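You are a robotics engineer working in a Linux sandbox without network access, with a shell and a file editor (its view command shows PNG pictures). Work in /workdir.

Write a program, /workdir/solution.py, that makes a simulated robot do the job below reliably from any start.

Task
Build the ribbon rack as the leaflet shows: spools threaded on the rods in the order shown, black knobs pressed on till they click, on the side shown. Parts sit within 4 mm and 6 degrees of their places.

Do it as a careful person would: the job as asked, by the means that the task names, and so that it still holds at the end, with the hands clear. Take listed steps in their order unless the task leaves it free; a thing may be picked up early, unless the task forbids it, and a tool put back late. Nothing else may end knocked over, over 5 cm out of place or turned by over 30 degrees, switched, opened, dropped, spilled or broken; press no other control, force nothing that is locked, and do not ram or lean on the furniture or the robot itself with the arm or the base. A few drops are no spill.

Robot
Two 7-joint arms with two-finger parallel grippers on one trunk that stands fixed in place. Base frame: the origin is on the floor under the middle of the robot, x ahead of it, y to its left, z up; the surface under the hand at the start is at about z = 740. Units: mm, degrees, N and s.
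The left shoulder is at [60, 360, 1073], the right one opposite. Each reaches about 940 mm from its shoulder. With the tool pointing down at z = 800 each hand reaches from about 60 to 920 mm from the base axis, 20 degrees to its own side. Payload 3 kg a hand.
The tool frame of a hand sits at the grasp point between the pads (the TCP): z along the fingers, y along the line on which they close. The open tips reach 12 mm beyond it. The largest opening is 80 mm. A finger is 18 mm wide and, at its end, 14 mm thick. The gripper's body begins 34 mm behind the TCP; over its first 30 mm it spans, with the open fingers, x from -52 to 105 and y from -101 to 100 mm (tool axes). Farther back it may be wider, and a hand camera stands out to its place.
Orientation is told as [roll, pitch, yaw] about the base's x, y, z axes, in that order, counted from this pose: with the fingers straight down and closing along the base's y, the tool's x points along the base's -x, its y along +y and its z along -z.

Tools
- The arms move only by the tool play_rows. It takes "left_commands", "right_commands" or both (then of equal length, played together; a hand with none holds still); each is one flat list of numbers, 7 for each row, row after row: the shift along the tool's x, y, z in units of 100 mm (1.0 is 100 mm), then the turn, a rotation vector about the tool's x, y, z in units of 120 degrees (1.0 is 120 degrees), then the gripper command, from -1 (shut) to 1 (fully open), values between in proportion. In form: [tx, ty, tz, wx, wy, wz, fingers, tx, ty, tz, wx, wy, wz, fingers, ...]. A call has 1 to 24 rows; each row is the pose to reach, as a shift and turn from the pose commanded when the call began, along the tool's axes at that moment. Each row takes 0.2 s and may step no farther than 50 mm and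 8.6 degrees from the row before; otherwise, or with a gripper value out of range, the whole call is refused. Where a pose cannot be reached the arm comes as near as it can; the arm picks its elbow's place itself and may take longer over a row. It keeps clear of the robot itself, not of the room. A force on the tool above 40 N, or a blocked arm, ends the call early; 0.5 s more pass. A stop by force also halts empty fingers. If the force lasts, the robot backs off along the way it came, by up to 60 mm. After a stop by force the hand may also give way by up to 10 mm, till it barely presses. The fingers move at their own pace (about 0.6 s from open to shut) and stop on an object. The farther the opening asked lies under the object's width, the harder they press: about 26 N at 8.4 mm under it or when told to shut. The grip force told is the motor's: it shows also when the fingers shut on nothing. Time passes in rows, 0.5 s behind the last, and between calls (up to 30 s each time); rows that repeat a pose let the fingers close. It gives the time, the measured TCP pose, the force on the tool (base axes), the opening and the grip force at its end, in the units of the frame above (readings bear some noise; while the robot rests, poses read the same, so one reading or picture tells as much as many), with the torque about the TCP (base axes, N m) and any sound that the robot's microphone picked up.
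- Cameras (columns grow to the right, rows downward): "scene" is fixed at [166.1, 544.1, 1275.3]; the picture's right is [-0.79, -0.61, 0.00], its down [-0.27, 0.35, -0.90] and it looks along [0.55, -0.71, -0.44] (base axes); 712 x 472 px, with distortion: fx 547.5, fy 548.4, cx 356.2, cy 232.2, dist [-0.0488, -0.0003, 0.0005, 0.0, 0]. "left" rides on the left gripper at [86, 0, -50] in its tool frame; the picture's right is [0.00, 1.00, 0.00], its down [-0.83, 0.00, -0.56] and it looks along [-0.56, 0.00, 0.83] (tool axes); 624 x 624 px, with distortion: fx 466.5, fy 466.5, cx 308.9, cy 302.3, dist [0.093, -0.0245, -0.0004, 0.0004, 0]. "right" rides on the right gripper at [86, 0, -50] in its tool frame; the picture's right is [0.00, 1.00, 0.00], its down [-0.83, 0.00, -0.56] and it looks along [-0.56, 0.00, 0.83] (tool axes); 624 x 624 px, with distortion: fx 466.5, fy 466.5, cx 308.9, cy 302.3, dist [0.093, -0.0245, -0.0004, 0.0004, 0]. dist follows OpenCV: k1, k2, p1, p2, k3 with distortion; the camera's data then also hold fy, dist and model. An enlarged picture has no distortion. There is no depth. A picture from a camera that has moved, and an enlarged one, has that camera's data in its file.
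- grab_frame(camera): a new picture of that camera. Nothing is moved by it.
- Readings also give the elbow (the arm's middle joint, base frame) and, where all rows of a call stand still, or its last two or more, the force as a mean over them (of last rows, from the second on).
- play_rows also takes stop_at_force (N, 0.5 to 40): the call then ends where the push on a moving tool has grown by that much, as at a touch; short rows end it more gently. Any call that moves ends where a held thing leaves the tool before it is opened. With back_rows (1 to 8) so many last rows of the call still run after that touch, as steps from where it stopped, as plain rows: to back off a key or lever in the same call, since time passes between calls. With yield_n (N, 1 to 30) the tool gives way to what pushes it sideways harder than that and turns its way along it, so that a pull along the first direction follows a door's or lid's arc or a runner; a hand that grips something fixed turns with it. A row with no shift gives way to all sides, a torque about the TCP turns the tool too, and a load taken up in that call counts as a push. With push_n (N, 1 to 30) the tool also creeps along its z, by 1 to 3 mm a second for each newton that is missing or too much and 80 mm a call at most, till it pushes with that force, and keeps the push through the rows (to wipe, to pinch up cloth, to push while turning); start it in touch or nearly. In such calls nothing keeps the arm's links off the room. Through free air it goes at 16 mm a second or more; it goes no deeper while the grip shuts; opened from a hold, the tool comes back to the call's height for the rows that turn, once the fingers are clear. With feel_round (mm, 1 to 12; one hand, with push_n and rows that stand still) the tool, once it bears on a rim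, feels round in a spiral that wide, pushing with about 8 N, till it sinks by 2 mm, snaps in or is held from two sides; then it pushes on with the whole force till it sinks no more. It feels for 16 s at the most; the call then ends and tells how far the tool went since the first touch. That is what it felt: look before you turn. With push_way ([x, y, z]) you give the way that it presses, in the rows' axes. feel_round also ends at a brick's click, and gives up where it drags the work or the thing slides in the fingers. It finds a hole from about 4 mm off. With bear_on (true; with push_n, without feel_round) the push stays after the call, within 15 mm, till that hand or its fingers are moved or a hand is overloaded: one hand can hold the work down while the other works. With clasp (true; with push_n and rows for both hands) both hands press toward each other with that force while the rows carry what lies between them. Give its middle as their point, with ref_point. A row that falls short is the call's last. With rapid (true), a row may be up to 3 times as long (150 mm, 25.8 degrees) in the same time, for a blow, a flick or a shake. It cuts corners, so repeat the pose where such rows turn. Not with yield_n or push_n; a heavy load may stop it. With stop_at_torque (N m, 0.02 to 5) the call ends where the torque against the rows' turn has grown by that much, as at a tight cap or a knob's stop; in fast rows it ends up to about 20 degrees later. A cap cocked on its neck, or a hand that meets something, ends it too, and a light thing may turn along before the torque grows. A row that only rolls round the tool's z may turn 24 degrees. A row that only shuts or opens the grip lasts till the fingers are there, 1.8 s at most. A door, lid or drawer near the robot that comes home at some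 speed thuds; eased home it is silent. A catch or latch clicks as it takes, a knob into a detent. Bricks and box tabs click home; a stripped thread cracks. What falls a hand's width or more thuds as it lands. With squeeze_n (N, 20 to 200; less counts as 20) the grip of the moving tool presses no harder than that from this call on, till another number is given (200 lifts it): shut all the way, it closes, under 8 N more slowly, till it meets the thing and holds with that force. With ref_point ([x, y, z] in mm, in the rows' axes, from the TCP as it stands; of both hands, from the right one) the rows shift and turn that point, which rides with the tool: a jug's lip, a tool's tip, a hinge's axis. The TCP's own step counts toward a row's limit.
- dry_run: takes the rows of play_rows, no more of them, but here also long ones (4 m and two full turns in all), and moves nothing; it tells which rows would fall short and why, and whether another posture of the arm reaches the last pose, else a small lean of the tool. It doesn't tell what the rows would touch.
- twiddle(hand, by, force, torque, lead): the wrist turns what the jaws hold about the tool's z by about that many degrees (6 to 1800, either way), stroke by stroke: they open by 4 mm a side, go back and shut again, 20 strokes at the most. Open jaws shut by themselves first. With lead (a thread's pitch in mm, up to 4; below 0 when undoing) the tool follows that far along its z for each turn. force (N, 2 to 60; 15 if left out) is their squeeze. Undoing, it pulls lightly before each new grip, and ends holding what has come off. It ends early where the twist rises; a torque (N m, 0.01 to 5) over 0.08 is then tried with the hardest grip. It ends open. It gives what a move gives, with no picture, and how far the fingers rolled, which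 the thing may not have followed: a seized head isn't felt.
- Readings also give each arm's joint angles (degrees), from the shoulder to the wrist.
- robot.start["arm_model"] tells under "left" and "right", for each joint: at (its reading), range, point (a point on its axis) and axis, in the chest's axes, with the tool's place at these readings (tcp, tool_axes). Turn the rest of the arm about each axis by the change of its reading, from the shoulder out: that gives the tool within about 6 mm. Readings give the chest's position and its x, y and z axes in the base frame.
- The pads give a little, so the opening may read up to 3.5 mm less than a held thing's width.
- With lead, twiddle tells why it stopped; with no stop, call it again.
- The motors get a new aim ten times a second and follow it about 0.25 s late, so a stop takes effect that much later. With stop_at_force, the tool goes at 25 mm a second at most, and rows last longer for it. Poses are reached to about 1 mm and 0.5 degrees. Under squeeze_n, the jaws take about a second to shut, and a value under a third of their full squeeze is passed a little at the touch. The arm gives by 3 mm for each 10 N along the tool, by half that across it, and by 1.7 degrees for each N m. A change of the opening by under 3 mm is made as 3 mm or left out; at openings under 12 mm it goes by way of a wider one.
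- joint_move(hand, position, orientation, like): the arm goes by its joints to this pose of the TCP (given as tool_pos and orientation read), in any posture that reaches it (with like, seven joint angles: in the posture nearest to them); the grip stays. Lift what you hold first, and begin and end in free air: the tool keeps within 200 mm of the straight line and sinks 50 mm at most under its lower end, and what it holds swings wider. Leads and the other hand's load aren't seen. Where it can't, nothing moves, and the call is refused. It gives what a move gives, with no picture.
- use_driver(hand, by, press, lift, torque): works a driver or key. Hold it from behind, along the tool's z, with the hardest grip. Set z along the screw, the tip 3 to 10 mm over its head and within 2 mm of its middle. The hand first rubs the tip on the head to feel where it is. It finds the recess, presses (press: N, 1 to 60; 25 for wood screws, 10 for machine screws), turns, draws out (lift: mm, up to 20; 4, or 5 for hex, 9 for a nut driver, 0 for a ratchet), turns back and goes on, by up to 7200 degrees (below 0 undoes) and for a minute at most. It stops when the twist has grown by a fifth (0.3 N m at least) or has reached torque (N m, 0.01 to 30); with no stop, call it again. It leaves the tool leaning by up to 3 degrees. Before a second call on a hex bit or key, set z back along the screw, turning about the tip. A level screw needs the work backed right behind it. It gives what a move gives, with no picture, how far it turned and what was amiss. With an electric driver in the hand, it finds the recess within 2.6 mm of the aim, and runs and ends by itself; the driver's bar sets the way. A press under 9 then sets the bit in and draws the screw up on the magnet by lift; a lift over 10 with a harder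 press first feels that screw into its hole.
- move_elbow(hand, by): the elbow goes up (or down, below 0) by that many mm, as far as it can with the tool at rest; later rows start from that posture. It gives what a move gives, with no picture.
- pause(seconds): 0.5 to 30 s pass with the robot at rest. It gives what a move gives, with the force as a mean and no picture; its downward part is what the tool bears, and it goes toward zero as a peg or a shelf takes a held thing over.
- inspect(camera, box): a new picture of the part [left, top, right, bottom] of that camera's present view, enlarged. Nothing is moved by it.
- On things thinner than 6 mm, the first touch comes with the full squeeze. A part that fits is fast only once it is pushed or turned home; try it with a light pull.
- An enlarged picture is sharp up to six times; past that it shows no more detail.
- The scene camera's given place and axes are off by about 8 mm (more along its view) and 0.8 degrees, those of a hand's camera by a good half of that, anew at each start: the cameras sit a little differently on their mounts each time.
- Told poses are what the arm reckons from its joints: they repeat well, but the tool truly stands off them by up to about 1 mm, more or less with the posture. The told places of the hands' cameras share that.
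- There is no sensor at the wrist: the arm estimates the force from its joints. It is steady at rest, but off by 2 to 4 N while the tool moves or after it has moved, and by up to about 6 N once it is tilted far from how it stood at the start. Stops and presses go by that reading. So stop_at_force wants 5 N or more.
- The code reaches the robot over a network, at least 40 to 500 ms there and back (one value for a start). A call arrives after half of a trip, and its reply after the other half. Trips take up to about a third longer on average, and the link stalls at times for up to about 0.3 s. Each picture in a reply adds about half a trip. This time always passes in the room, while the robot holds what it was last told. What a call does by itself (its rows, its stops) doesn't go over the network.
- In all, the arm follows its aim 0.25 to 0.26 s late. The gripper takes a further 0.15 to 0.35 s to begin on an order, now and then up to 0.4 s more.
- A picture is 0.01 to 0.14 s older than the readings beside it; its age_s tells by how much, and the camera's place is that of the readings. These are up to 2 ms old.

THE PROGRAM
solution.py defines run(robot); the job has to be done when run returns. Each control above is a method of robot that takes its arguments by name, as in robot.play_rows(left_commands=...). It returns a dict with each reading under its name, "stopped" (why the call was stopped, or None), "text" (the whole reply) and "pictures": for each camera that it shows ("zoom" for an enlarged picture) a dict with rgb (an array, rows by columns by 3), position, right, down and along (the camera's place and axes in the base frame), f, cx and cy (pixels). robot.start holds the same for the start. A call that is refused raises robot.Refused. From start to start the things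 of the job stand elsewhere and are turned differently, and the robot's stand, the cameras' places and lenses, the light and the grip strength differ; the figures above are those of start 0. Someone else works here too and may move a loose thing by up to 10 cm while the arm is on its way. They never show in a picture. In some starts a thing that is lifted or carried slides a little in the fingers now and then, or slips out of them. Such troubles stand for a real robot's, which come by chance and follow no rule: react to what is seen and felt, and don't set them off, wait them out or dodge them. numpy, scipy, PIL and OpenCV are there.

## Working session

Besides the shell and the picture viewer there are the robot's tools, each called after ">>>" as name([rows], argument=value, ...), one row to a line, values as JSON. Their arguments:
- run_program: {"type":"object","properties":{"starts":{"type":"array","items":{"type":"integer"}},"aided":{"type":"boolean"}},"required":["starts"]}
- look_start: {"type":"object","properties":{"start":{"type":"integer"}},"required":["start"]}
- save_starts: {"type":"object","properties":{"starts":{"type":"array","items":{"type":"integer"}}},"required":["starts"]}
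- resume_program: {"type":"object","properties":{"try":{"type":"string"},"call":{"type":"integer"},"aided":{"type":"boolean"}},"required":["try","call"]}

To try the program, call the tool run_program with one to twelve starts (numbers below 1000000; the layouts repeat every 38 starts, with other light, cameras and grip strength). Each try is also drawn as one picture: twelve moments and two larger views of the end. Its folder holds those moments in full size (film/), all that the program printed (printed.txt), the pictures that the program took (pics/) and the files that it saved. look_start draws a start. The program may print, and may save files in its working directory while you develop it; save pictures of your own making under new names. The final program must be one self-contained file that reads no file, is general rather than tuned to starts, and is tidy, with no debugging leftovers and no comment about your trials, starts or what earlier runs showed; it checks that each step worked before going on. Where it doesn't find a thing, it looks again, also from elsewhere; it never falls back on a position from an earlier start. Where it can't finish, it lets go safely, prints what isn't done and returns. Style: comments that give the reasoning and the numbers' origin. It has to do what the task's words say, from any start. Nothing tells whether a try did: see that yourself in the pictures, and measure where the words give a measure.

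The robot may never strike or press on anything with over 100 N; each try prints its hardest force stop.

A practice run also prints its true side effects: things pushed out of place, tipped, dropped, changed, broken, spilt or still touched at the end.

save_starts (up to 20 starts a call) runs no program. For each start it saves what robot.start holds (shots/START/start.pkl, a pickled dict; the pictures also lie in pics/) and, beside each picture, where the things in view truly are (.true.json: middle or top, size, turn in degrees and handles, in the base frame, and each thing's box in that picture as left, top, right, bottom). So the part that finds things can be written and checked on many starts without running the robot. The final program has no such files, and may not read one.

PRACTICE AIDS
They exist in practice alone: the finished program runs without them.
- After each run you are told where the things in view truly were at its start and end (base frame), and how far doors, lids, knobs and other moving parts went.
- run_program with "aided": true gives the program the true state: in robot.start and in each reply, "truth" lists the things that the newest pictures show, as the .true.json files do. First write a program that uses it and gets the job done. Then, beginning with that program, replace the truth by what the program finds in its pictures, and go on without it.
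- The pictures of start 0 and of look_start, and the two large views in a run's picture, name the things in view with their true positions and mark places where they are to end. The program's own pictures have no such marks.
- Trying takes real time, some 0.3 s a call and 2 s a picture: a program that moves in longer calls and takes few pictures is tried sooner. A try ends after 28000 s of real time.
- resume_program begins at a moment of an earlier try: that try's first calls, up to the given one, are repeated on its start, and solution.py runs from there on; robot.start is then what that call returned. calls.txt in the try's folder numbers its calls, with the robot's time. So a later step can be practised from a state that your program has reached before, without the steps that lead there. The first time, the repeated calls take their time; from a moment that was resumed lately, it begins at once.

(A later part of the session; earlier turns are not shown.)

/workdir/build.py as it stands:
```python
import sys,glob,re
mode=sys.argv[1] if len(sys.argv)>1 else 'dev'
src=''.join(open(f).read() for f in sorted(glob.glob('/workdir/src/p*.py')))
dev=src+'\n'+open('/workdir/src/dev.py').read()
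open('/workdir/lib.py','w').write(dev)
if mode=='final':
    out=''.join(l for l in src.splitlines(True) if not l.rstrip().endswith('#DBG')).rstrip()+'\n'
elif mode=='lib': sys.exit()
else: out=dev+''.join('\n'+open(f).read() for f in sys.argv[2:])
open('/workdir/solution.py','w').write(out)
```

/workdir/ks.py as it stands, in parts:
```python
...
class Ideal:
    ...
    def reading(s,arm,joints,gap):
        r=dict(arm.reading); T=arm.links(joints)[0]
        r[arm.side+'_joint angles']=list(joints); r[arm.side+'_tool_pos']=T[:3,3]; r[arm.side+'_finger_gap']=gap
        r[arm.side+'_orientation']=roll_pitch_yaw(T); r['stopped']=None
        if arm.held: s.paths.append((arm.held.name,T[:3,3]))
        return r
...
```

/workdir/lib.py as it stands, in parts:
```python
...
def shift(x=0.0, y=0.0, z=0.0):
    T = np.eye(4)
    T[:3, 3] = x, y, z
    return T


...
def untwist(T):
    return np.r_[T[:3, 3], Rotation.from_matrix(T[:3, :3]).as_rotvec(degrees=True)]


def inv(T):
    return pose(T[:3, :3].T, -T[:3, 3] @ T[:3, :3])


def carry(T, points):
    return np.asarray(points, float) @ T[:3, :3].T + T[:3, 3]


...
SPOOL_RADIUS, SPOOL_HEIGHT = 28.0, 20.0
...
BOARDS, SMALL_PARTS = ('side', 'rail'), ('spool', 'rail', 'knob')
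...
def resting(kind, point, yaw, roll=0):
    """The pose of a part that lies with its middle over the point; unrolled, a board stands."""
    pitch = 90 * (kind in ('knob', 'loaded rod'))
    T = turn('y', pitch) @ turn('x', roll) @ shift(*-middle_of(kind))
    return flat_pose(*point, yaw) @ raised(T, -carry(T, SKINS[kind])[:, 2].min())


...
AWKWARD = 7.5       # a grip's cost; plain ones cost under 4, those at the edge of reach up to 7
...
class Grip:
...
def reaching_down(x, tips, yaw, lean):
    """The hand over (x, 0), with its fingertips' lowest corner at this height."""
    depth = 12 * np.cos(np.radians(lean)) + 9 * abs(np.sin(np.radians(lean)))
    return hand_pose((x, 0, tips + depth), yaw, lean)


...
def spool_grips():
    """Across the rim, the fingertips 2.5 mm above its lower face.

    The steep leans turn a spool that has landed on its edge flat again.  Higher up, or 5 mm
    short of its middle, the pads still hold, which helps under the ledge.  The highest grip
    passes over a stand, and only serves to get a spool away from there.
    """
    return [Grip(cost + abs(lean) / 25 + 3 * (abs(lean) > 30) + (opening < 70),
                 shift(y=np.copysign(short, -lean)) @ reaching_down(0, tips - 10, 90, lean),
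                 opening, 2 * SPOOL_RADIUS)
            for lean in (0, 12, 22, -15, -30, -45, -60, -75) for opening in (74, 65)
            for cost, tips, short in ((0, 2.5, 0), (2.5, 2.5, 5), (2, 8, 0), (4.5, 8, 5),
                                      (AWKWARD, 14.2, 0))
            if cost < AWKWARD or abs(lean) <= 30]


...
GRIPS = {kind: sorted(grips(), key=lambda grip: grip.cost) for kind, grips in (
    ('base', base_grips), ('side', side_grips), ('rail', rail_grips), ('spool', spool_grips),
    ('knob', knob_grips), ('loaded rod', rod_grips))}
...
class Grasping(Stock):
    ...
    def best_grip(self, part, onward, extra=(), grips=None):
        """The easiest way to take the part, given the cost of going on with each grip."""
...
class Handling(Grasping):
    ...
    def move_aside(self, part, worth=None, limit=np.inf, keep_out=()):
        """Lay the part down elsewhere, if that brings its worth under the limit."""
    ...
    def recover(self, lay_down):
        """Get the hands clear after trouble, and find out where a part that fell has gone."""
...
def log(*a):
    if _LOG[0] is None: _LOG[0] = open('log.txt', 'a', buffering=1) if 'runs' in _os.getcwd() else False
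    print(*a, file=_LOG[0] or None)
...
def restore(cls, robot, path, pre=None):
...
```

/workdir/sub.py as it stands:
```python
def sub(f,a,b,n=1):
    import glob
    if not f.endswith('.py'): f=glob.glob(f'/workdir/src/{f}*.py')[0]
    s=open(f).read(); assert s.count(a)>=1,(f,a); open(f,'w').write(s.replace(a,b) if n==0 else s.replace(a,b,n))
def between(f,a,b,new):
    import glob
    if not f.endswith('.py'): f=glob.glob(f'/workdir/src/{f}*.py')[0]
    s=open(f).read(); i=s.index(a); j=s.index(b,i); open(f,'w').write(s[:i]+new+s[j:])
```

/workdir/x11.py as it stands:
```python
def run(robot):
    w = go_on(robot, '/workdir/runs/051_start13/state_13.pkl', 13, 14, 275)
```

View /workdir/runs/063_start19/film.png

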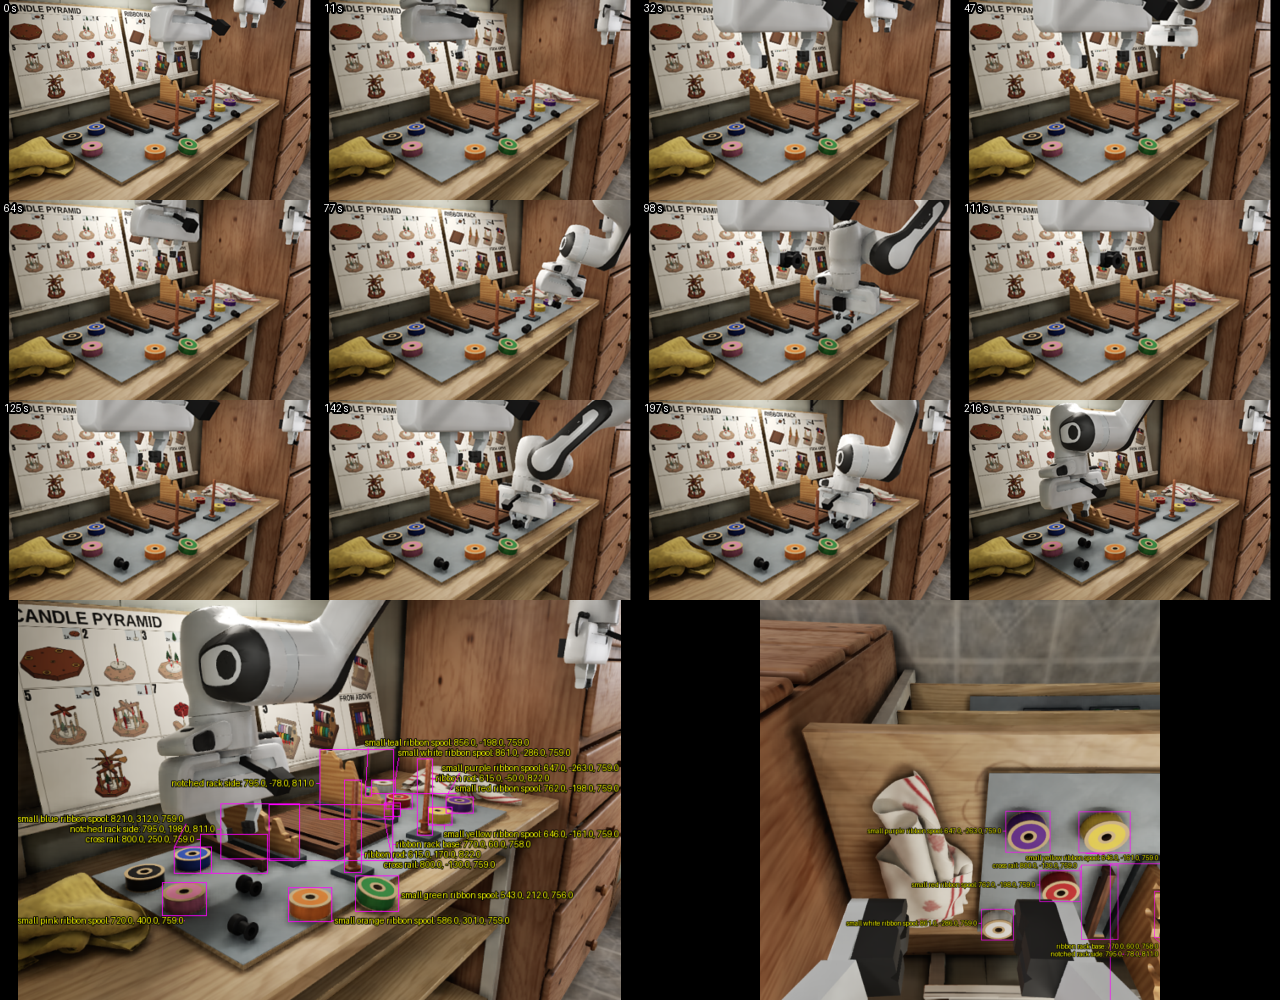

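```bash
cd /workdir && cat > t12.py <<'E'
import sys, time, pickle; from lib import *
import lib
lib.log = lambda *a: None
G = [Grip(cost + abs(lean) / 25 + 3 * (abs(lean) > 30) + (opening < 70),
                 shift(y=np.copysign(short, -lean)) @ reaching_down(0, tips - 10, 90, lean),
                 opening, 2 * SPOOL_RADIUS)
            for lean in (0, 12, 22, -15, -30, -45, -60, -75) for opening in (74, 65)
            for cost, tips, short in ((AWKWARD, 14.2, 0), (AWKWARD + 2, 14.2, 5))]
G.sort(key=lambda g: g.cost)
for state, sign in (('050_start16/state_18', -1), ('050_start19/state_18', 1)):
    w = restore(Builder, None, f'runs/{state}.pkl')
    for a in w.arms: a.reading[a.side + '_joint angles'] = a.parked.tolist()
    part = [p for p in w.parts if p.kind == 'spool' and not p.carrier][0]
    w.parts = [p for p in w.parts if p is part or p.carrier or p.kind not in SMALL_PARTS]
    for x, y in ((50, 187), (64, 184), (72, 190), (72, 196), (72, 204), (72, 215)):
        part.at = resting('spool', carry(w.mat.at, (x, sign * y, 0)), 0); t0 = time.time()
        for name, g in (('now', None), ('ext', G)):
            c = w.best_grip(part, lambda a, g: 0, grips=g)
            print(state, x, sign * y, name, round(c.cost, 1), c.arm and (c.arm.side, untwist(c.grip.tool).round(), (c.at @ c.grip.tool)[:3, 1:3].T.round(2).tolist()), round(time.time() - t0), flush=True)
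E
timeout 550 python t12.py
```

```text
050_start16/state_18 50 -187 now 10.2 ('right', array([   0.,    0.,   18., -121.,  121.,   13.]), [[-0.26, 0.97, 0.0], [0.2, 0.05, -0.98]]) 5
050_start16/state_18 50 -187 ext 10.2 ('right', array([   0.,    0.,   18., -121.,  121.,   13.]), [[-0.26, 0.97, 0.0], [0.2, 0.05, -0.98]]) 6
050_start16/state_18 64 -184 now inf None 4
050_start16/state_18 64 -184 ext 12.9 ('right', array([   0.,   -5.,   19., -115.,  115.,   22.]), [[-0.26, 0.97, 0.0], [0.36, 0.1, -0.93]]) 6
050_start16/state_18 72 -190 now inf None 4
050_start16/state_18 72 -190 ext 16.1 ('right', array([   0.,    0.,   19.,  101., -101.,   42.]), [[0.26, -0.97, 0.0], [0.68, 0.18, -0.71]]) 6
050_start16/state_18 72 -196 now inf None 4
050_start16/state_18 72 -196 ext 15.5 ('right', array([   0.,    0.,   19.,  101., -101.,   42.]), [[-0.0, -1.0, 0.0], [0.71, -0.0, -0.71]]) 6
050_start16/state_18 72 -204 now 9.5 ('right', array([   0.,    0.,    7.,  101., -101.,   42.]), [[0.5, -0.87, 0.0], [0.61, 0.35, -0.71]]) 4
050_start16/state_18 72 -204 ext 15.5 ('right', array([   0.,    0.,   19.,  101., -101.,   42.]), [[-0.0, -1.0, 0.0], [0.71, -0.0, -0.71]]) 6
050_start16/state_18 72 -215 now 7.0 ('right', array([   0.,    0.,    7.,  101., -101.,   42.]), [[-0.0, -1.0, 0.0], [0.71, -0.0, -0.71]]) 3
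050_start16/state_18 72 -215 ext 13.9 ('right', array([   0.,    0.,   19.,  101., -101.,   42.]), [[-0.0, -1.0, 0.0], [0.71, -0.0, -0.71]]) 5
050_start19/state_18 50 187 now 10.2 ('left', array([   0.,    0.,   18., -121.,  121.,   13.]), [[0.0, 1.0, 0.0], [0.21, -0.0, -0.98]]) 4
050_start19/state_18 50 187 ext 10.2 ('left', array([   0.,    0.,   18., -121.,  121.,   13.]), [[0.0, 1.0, 0.0], [0.21, -0.0, -0.98]]) 5
050_start19/state_18 64 184 now inf None 4
050_start19/state_18 64 184 ext 12.7 ('left', array([   0.,   -5.,   19., -115.,  115.,   22.]), [[0.26, 0.97, 0.0], [0.36, -0.1, -0.93]]) 6
050_start19/state_18 72 190 now inf None 4
050_start19/state_18 72 190 ext 12.7 ('left', array([   0.,   -5.,   19., -115.,  115.,   22.]), [[0.0, 1.0, 0.0], [0.37, -0.0, -0.93]]) 6
050_start19/state_18 72 196 now inf None 4
050_start19/state_18 72 196 ext 12.7 ('left', array([   0.,   -5.,   19., -115.,  115.,   22.]), [[0.0, 1.0, 0.0], [0.37, -0.0, -0.93]]) 6
050_start19/state_18 72 204 now 6.8 ('left', array([   0.,   -5.,    7., -115.,  115.,   22.]), [[0.0, 1.0, 0.0], [0.37, -0.0, -0.93]]) 3
050_start19/state_18 72 204 ext 12.7 ('left', array([   0.,   -5.,   19., -115.,  115.,   22.]), [[0.0, 1.0, 0.0], [0.37, -0.0, -0.93]]) 4
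050_start19/state_18 72 215 now 5.8 ('left', array([   0.,   -5.,    7., -115.,  115.,   22.]), [[0.0, 1.0, 0.0], [0.37, -0.0, -0.93]]) 2
050_start19/state_18 72 215 ext 12.8 ('left', array([   0.,   -5.,   19., -115.,  115.,   22.]), [[0.0, 1.0, 0.0], [0.37, -0.0, -0.93]]) 4
```

```bash
cd /workdir && python - <<'E'
from sub import *
sub('p7', """                                      (AWKWARD, 14.2, 0))
            if cost < AWKWARD or abs(lean) <= 30]""", """                                      (AWKWARD, 14.2, 0), (AWKWARD + 2.5, 14.2, 5))
            if cost < AWKWARD or lean >= -45]""")
sub('p7', """short of its middle, the pads still hold, which helps under the ledge.  The highest grip
    passes over a stand, and only serves to get a spool away from there.""", """short of its middle, the pads still hold, which helps under the ledge.  The highest grips
    pass over a stand, and only serve to get a spool away from there.""")
E
cat > x16.py <<'E'
def run(robot):
    w = restore(Builder, robot, '/workdir/runs/055_start115/state_0.pkl', 27)
    full = GRIPS['spool']
    spools = sorted((p for p in w.parts if p.kind == 'spool'), key=lambda p: -(inv(w.mat.at) @ p.at)[0, 3])
    for (lean, short), part in zip(((12, 0), (22, 5), (-45, 0)), spools):
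        GRIPS['spool'] = [Grip(0, shift(y=np.copysign(short, -lean)) @ reaching_down(0, 4.2, 90, lean), o, 56) for o in (74, 65)]
        log('TEST', lean, short, part.name, (inv(w.mat.at) @ part.at)[:3, 3].round())
        try:
            log('RESULT', w.move_aside(part))
        except Trouble as t:
            log('TROUBLE', t); GRIPS['spool'] = full; w.recover(True)
E
python build.py dev x16.py
```

```text
(no output)
```

>>> resume_program(try="055_start115", call=27, aided=true)

```text
start 115: the program ran to its end; ended at 126 s after 40 calls; force stops 0; side effects: none; picture: runs/064_start115/film.png
truly, at the start (base frame, mm): ribbon rack base middle [732.0, -31.0, 758.0], turned -90.0 degrees; notched rack side middle [756.0, 107.0, 811.0], turned -90.0 degrees; cross rail middle [761.0, 159.0, 759.0], turned -2.0 degrees; ribbon rod middle [576.0, 78.0, 822.0], turned -90.0 degrees; small red ribbon spool middle [726.0, -289.0, 759.0], turned -90.0 degrees; small orange ribbon spool middle [537.0, 215.0, 759.0], turned -114.0 degrees; small yellow ribbon spool middle [596.0, -247.0, 759.0], turned -28.0 degrees; small green ribbon spool middle [509.0, 85.0, 756.0], turned -39.0 degrees; small teal ribbon spool middle [820.0, -289.0, 759.0], turned -90.0 degrees; notched rack side middle [758.0, -169.0, 811.0], turned -90.0 degrees; cross rail middle [763.0, -221.0, 759.0], turned 2.0 degrees; ribbon rod middle [578.0, -142.0, 822.0], turned -90.0 degrees; small blue ribbon spool middle [817.0, 227.0, 759.0], turned -90.0 degrees; small purple ribbon spool middle [684.0, -372.0, 759.0], turned -90.0 degrees; small pink ribbon spool middle [604.0, 322.0, 759.0], turned 92.0 degrees; small white ribbon spool middle [779.0, -371.0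, 759.0], turned -90.0 degrees
truly, at the end (base frame, mm): ribbon rack base middle [732.0, -31.0, 758.0], turned -90.0 degrees; notched rack side middle [756.0, 107.0, 811.0], turned -90.0 degrees; cross rail middle [761.0, 159.0, 759.0], turned -2.0 degrees; ribbon rod middle [576.0, 78.0, 822.0], turned -90.0 degrees; small red ribbon spool middle [726.0, -289.0, 759.0], turned -90.0 degrees; small orange ribbon spool middle [537.0, 215.0, 759.0], turned -114.0 degrees; small yellow ribbon spool middle [596.0, -247.0, 759.0], turned -28.0 degrees; small green ribbon spool middle [509.0, 85.0, 756.0], turned -39.0 degrees; small teal ribbon spool middle [571.0, -371.0, 759.0], turned 75.0 degrees; notched rack side middle [758.0, -169.0, 811.0], turned -90.0 degrees; cross rail middle [763.0, -221.0, 759.0], turned 2.0 degrees; ribbon rod middle [578.0, -142.0, 822.0], turned -90.0 degrees; small blue ribbon spool middle [817.0, 227.0, 759.0], turned -90.0 degrees; small purple ribbon spool middle [684.0, -372.0, 759.0], turned -90.0 degrees; small pink ribbon spool middle [604.0, 322.0, 759.0], turned 92.0 degrees; small white ribbon spool middle [779.0, -371.0, 759.0], turned -90.0 degrees
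```

```bash
cd /workdir && grep -v '^  view\|confirm\|swing' runs/064_start115/log.txt | cut -c1-220 | head -70
```

```text
TEST 12 0 blue [ 60. 258.  10.]
RESULT False
TEST 22 5 teal [  59. -258.   10.]
aside teal 10 1.89
pick teal right cost 1.9 [   0.   -5.   19. -115.  115.   22.] 74 tool z [ 0.37  0.   -0.93] t 47.7
  fingers right 74 -> 74.1 grip 0.0 F [-1.   1.3  0.3] 
    ratio [0.29 0.93 1.21]
  rows right [ 799.3 -288.4  815. ] err [ 0.2  0.1 -0.3  0.  -0.   0.1] F [-0.8  1.5 -1. ] gap 74.1 [-18  51  26  93 -50  24  38] {'stop_at_force': 10.0} 
    ratio [0.31 0.93 1.21]
  rows right [ 814.7 -288.2  777.8] err [ 0.2  0.3 -0.3  0.  -0.   0.1] F [-1.5  0.2 -0.2] gap 74.1 [-16  58  24  86 -50  23  37] {'stop_at_force': 10.0} 
  fingers right 0.0 -> 54.6 grip 33.3 F [-1.6  0.2 -0.2] 
  rows right [ 814.7 -288.4  812.6] err [ 0.2  0.1 -0.1  0.   0.1  0.1] F [-0.1  0.8 -0.8] gap 54.6 [-17  54  26  88 -48  25  36]  
   hold teal support 0.97 moved [-0.36 -0.04  0.42  0.   -0.11 -0.  ]
   hold teal support 0.98 moved [-0.15 -0.04  0.14 -0.03 -0.09  0.01]
  rows right [ 575.8 -372.1  789. ] err [-0.7 -0.2  0.1  0.1 -0.   0.2] F [-0.1  1.2  1.2] gap 54.6 [ -30   36   28  116  -14   54 -158] {'stop_at_force': 10.0} 
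  rows right [ 576.5 -372.1  777.8] err [-0.4 -0.4 -0.9 -0.  -0.1  0.3] F [0.1 0.7 2.8] gap 54.6 [ -29   37   27  115  -15   53 -158] {'stop_at_force': 10.0} 
  fingers right 63 -> 62.8 grip 0.0 F [ 0.4  1.1 -0.2] 
  rows right [ 603.7 -379.6  846.3] err [ 0.3 -0.3  0.  -0.2 -0.1 -0.1] F [ 0.1  1.8 -0.5] gap 62.8 [ -30   33   29  110  -12   63 -160]  
    ratio [0.29 0.93 1.21]
RESULT True
TEST -45 0 black [ 53. 336.  10.]
aside black 10 1.96
pick black left cost 2.0 [   0.    0.   19.  101. -101.   42.] 65 tool z [ 0.61  0.35 -0.71] t 28.5
  fingers left 65 -> 65.1 grip 0.0 F [ 0.  -0.4 -0.9] 
    ratio [0.21 0.23 0.3 ]
  rows left [783.5 291.7 806.2] err [-0.2 -0.7 -0.   0.   0.  -0.2] F [-0.5 -1.3  0.4] gap 65.1 [  1  46   6  96 -95  28 -61] {'stop_at_force': 10.0} 
    ratio [0.19 0.22 0.29]
  rows left [808.6 305.5 777.7] err [-0.1 -0.2  0.3  0.   0.  -0.2] F [-1.6 -0.9  0.4] gap 65.1 [  0  53   6  88 -94  26 -63] {'stop_at_force': 10.0} 
  fingers left 0.0 -> 54.6 grip 32.5 F [-1.6 -0.7  0.3] 
  rows left [807.8 305.2 813. ] err [-0.4 -0.3 -0.5 -0.1  0.  -0.1] F [-0.2 -0.9 -0.5] gap 54.6 [ -1  48   6  91 -91  27 -67]  
   hold black support 1.0 moved [-0.29  0.03  0.36  0.02 -0.13  0.02]
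   hold black support 1.0 moved [-0.02  0.04  0.07  0.   -0.16  0.  ]
   along 0.97 0.97 [0. 0. 0. 0. 0. 0.]
  rows left [695.3 254.  789.1] err [ 0.3  0.5  0.2 -0.2 -0.1 -0.1] F [-1.3 -0.5 -0.1] gap 54.6 [-17  44  22 108  58  35  53] {'stop_at_force': 10.0} 
  rows left [696.  254.4 778. ] err [ 0.9 -0.3 -0.7 -0.2 -0.2 -0.1] F [-0.8 -0.7  1.4] gap 54.6 [-17  45  22 107  58  34  52] {'stop_at_force': 10.0} 
  fingers left 63 -> 62.8 grip 0.2 F [-0.7 -0.5  0. ] 
  rows left [681.9 306.2 829.5] err [-0.3 -0.1 -0.  -0.1  0.2  0.1] F [-0.8  0.2 -0.9] gap 62.8 [-22  36  21 112  57  40  52]  
    ratio [0.23 0.24 0.31]
RESULT True
```

```bash
cd /workdir && python build.py dev x11.py
```

```text
(no output)
```

>>> resume_program(try="051_start13", call=275, aided=true)

```text
start 13: the program ran to its end; ended at 574 s after 25 calls; force stops 0; side effects: none; picture: runs/065_start13/film.png
truly, at the start (base frame, mm): ribbon rack base middle [779.0, 27.0, 758.0], turned -94.0 degrees; notched rack side middle [756.0, 145.0, 811.0], turned -91.0 degrees; cross rail middle [762.0, 197.0, 759.0], turned -3.0 degrees; ribbon rod middle [575.0, 120.0, 822.0], turned -91.0 degrees; small red ribbon spool middle [715.0, -251.0, 759.0], turned -91.0 degrees; small orange ribbon spool middle [725.0, 265.0, 759.0], turned -91.0 degrees; small yellow ribbon spool middle [618.0, -236.0, 759.0], turned -91.0 degrees; small green ribbon spool middle [516.0, 199.0, 758.0], turned 131.0 degrees; small teal ribbon spool middle [787.0, -263.0, 759.0], turned -91.0 degrees; notched rack side middle [750.0, -131.0, 811.0], turned -91.0 degrees; cross rail middle [720.0, -176.0, 759.0], turned -173.0 degrees; ribbon rod middle [571.0, -100.0, 822.0], turned -91.0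 degrees; small blue ribbon spool middle [819.0, 263.0, 759.0], turned -91.0 degrees; small purple ribbon spool middle [622.0, -333.0, 759.0], turned -29.0 degrees; small pink ribbon spool middle [692.0, 356.0, 759.0], turned 180.0 degrees; small white ribbon spool middle [792.0, -335.0, 759.0], turned -7.0 degrees
truly, at the end (base frame, mm): ribbon rack base middle [705.0, 10.0, 758.0], turned -91.0 degrees; notched rack side middle [707.0, 73.0, 815.0], turned -91.0 degrees; cross rail middle [782.0, 9.0, 874.0], turned -91.0 degrees; ribbon rod middle [736.0, 19.0, 848.0], turned 179.0 degrees; small red ribbon spool middle [715.0, -251.0, 759.0], turned -91.0 degrees; small orange ribbon spool middle [725.0, 265.0, 759.0], turned -91.0 degrees; small yellow ribbon spool middle [618.0, -236.0, 759.0], turned -91.0 degrees; small green ribbon spool middle [516.0, 199.0, 758.0], turned 131.0 degrees; small teal ribbon spool middle [786.0, -263.0, 759.0], turned -91.0 degrees; notched rack side middle [705.0, -52.0, 815.0], turned -91.0 degrees; cross rail middle [630.0, 11.0, 794.0], turned -91.0 degrees; ribbon rod middle [571.0, -100.0, 822.0], turned -91.0 degrees; small blue ribbon spool middle [737.0, 51.0, 846.0], turned 0.0 degrees; small purple ribbon spool middle [737.0, 31.0, 846.0], turned 179.0 degrees; small pink ribbon spool middle [736.0, 8.0, 846.0], turned -1.0 degrees; small white ribbon spool middle [736.0, -13.0, 846.0], turned 0.0 degrees
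```

```bash
cd /workdir && grep -v '^  view\|confirm' runs/065_start13/log.txt | cut -c1-220 | head -70
```

```text
costs [4.18]
pick loaded rod right cost 4.2 [  0.   1.  92.  69. -69.  69.] 72 tool z [ 0.87 -0.5  -0.  ] t 417.7
  swing left [ 449.8  428.6 1030.1] err [ 0.2  0.5 -0.1  0.  -0.1  0. ] gap 0.0 [ -8 -24  -2 150  -1  54  -9] dq 0.5 t 534.8 
  swing right [ 519.9 -286.8 1000.6] err [ 1.1 -0.4  0.1  0.1  0.  -0.1] gap 62.6 [ 18  -2  -1 131 -25  66 -20] dq 3.4 t 538.6 
  swing right [ 559.9 -101.4  975.3] err [-0.4  0.2 -0.2 -0.1 -0.1 -0.1] gap 62.6 [ 50  21  -8 112 -51  79 -33] dq 1.4 t 540.2 
  swing right [477.2 157.9 970.8] err [-0.2  0.9 -0.1  0.1 -0.3 -0. ] gap 62.6 [ 80  43 -13  93 -76  91 -46] dq 1.0 t 541.9 
  swing right [507.4 157.7 840.9] err [-0.1  1.   0.2  0.   0.1 -0.2] gap 62.6 [ 76  62 -12  80 -76  88 -40] dq 0.9 t 543.4 
  fingers right 72 -> 71.6 grip 0.1 F [-3.  -2.8  0.7] 
    ratio [0.9  0.37 0.43]
    ratio [0.5  0.96 1.09]
  rows right [541.  140.8 841.3] err [ 0.2 -0.2  0.2  0.1 -0.  -0.1] F [-2.1 -1.3  0. ] gap 71.6 [ 73  61 -13  81 -77  85 -40] {'stop_at_force': 10.0} 
    ratio [0.44 0.94 1.09]
  rows right [574.3 121.3 841.3] err [-0.   0.3 -0.  -0.  -0.1 -0.2] F [-2.  -3.5  1.1] gap 71.6 [ 71  61 -15  82 -79  82 -39] {'stop_at_force': 10.0} 
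  fingers right 53.0 -> 55.3 grip 17.1 F [-2.  -3.6  1.1] 
TIP 7 y 1.0
  rows right [574.4 121.8 904.9] err [ 0.2 -0.2 -0.6  0.2 -0.3 -0.1] F [-2.1  1.3 -1.1] gap 55.3 [ 48  37   2  94 -49  54 -68]  
   hold loaded rod support 0.83 moved [-0.04  0.2  -0.14 -0.   -0.05  0.33]
  swing right [669.8 -62.5 964.5] err [ 0.1  0.3 -0.4 -0.2  0.1  0. ] gap 55.3 [ 25  22   3 113 -71  29 -32] dq 0.3 t 558.6 
  swing right [731.5  -0.6 939.9] err [-0.3  0.3 -0.3 -0.3 -0.1 -0.2] gap 55.3 [ 19  36  10  96 -84  25   8] dq 1.1 t 560.5 
   hold loaded rod support 0.87 moved [-0.02  1.19  1.71 -0.   -0.47 -0.52]
  rows right [731.   -3.2 912.1] err [-0.1  0.1 -0.2  0.2 -0.2 -0.2] F [-1.8 -2.2 -0.1] gap 55.3 [ 21  39   9  95 -88  25  14] {'stop_at_force': 7} 
   hold loaded rod support 0.87 moved [-0.02  0.38  0.25 -0.    0.23 -0.41]
  rows right [731.3  -3.3 890.3] err [-0.2  0.   0.3  0.1 -0.   0. ] F [-2.7  0.3 -1.2] gap 55.3 [ 21  41   8  94 -91  24  17] {'stop_at_force': 7} 
   hold loaded rod support 0.91 moved [-0.01 -0.1   0.23  0.    0.29  0.14]
  rows right [731.   -3.3 866.9] err [-0.2  0.2  0.2  0.2  0.   0. ] F [ 0.  -2.9  0. ] gap 55.3 [ 22  44   7  93 -94  23  20] {'stop_at_force': 7} 
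ROD left 0 -0.3 [ 28.   83.5 116. ] [-1.  0. 75.]
  fingers right 63.0 -> 63.4 grip 1.0 F [-1.5 -1.3 -1.1] 
  rows right [675.1  -3.5 917.2] err [0.5 0.3 0.1 0.2 0.  0. ] F [ 0.5 -1.4  1. ] gap 63.2 [ 23  31   8 106 -94  25  22]  
  swing right [665.6   8.  977.2] err [ 0.1 -0.1 -0.4 -0.1  0.2  0.3] gap 63.2 [ 26  29   8  95 -12  48  40] dq 0.6 t 573.5 
FIT loaded rod 1 support 0.73 [-1.2  0.9  3.   0.6  0.4  0. ] True [('ibbon rod', [736.0, 19.0, 848.0], 179.0, 90), ('ibbon rod', [571.0, -100.0, 822.0], -91.0, 0)]
CHECKPOINT 14 call 300 t 573.5 clock 578
```

```bash
cd /workdir && cp -r src src_bak11 && python build.py final && python -m py_compile solution.py && cp solution.py final_B.py && wc -l solution.py && awk 'length>100' solution.py | wc -l; grep -n 'DBG\|log(\|truth\|open(' solution.py; python -m pyflakes solution.py 2>&1 | head; diff final_A.py final_B.py | grep -c '^[<>]'
```

```text
2753 solution.py
0
744:    shade = np.log(image + 25)
1326:        np.log(np.minimum(label, 245) / np.minimum(card * LABELS[name], 245))))
1345:        steps = [np.log((view.colour(along(72 * end)) + 10) / (view.colour(along(94 * end)) + 10))
python3.13: No module named pyflakes
58
```

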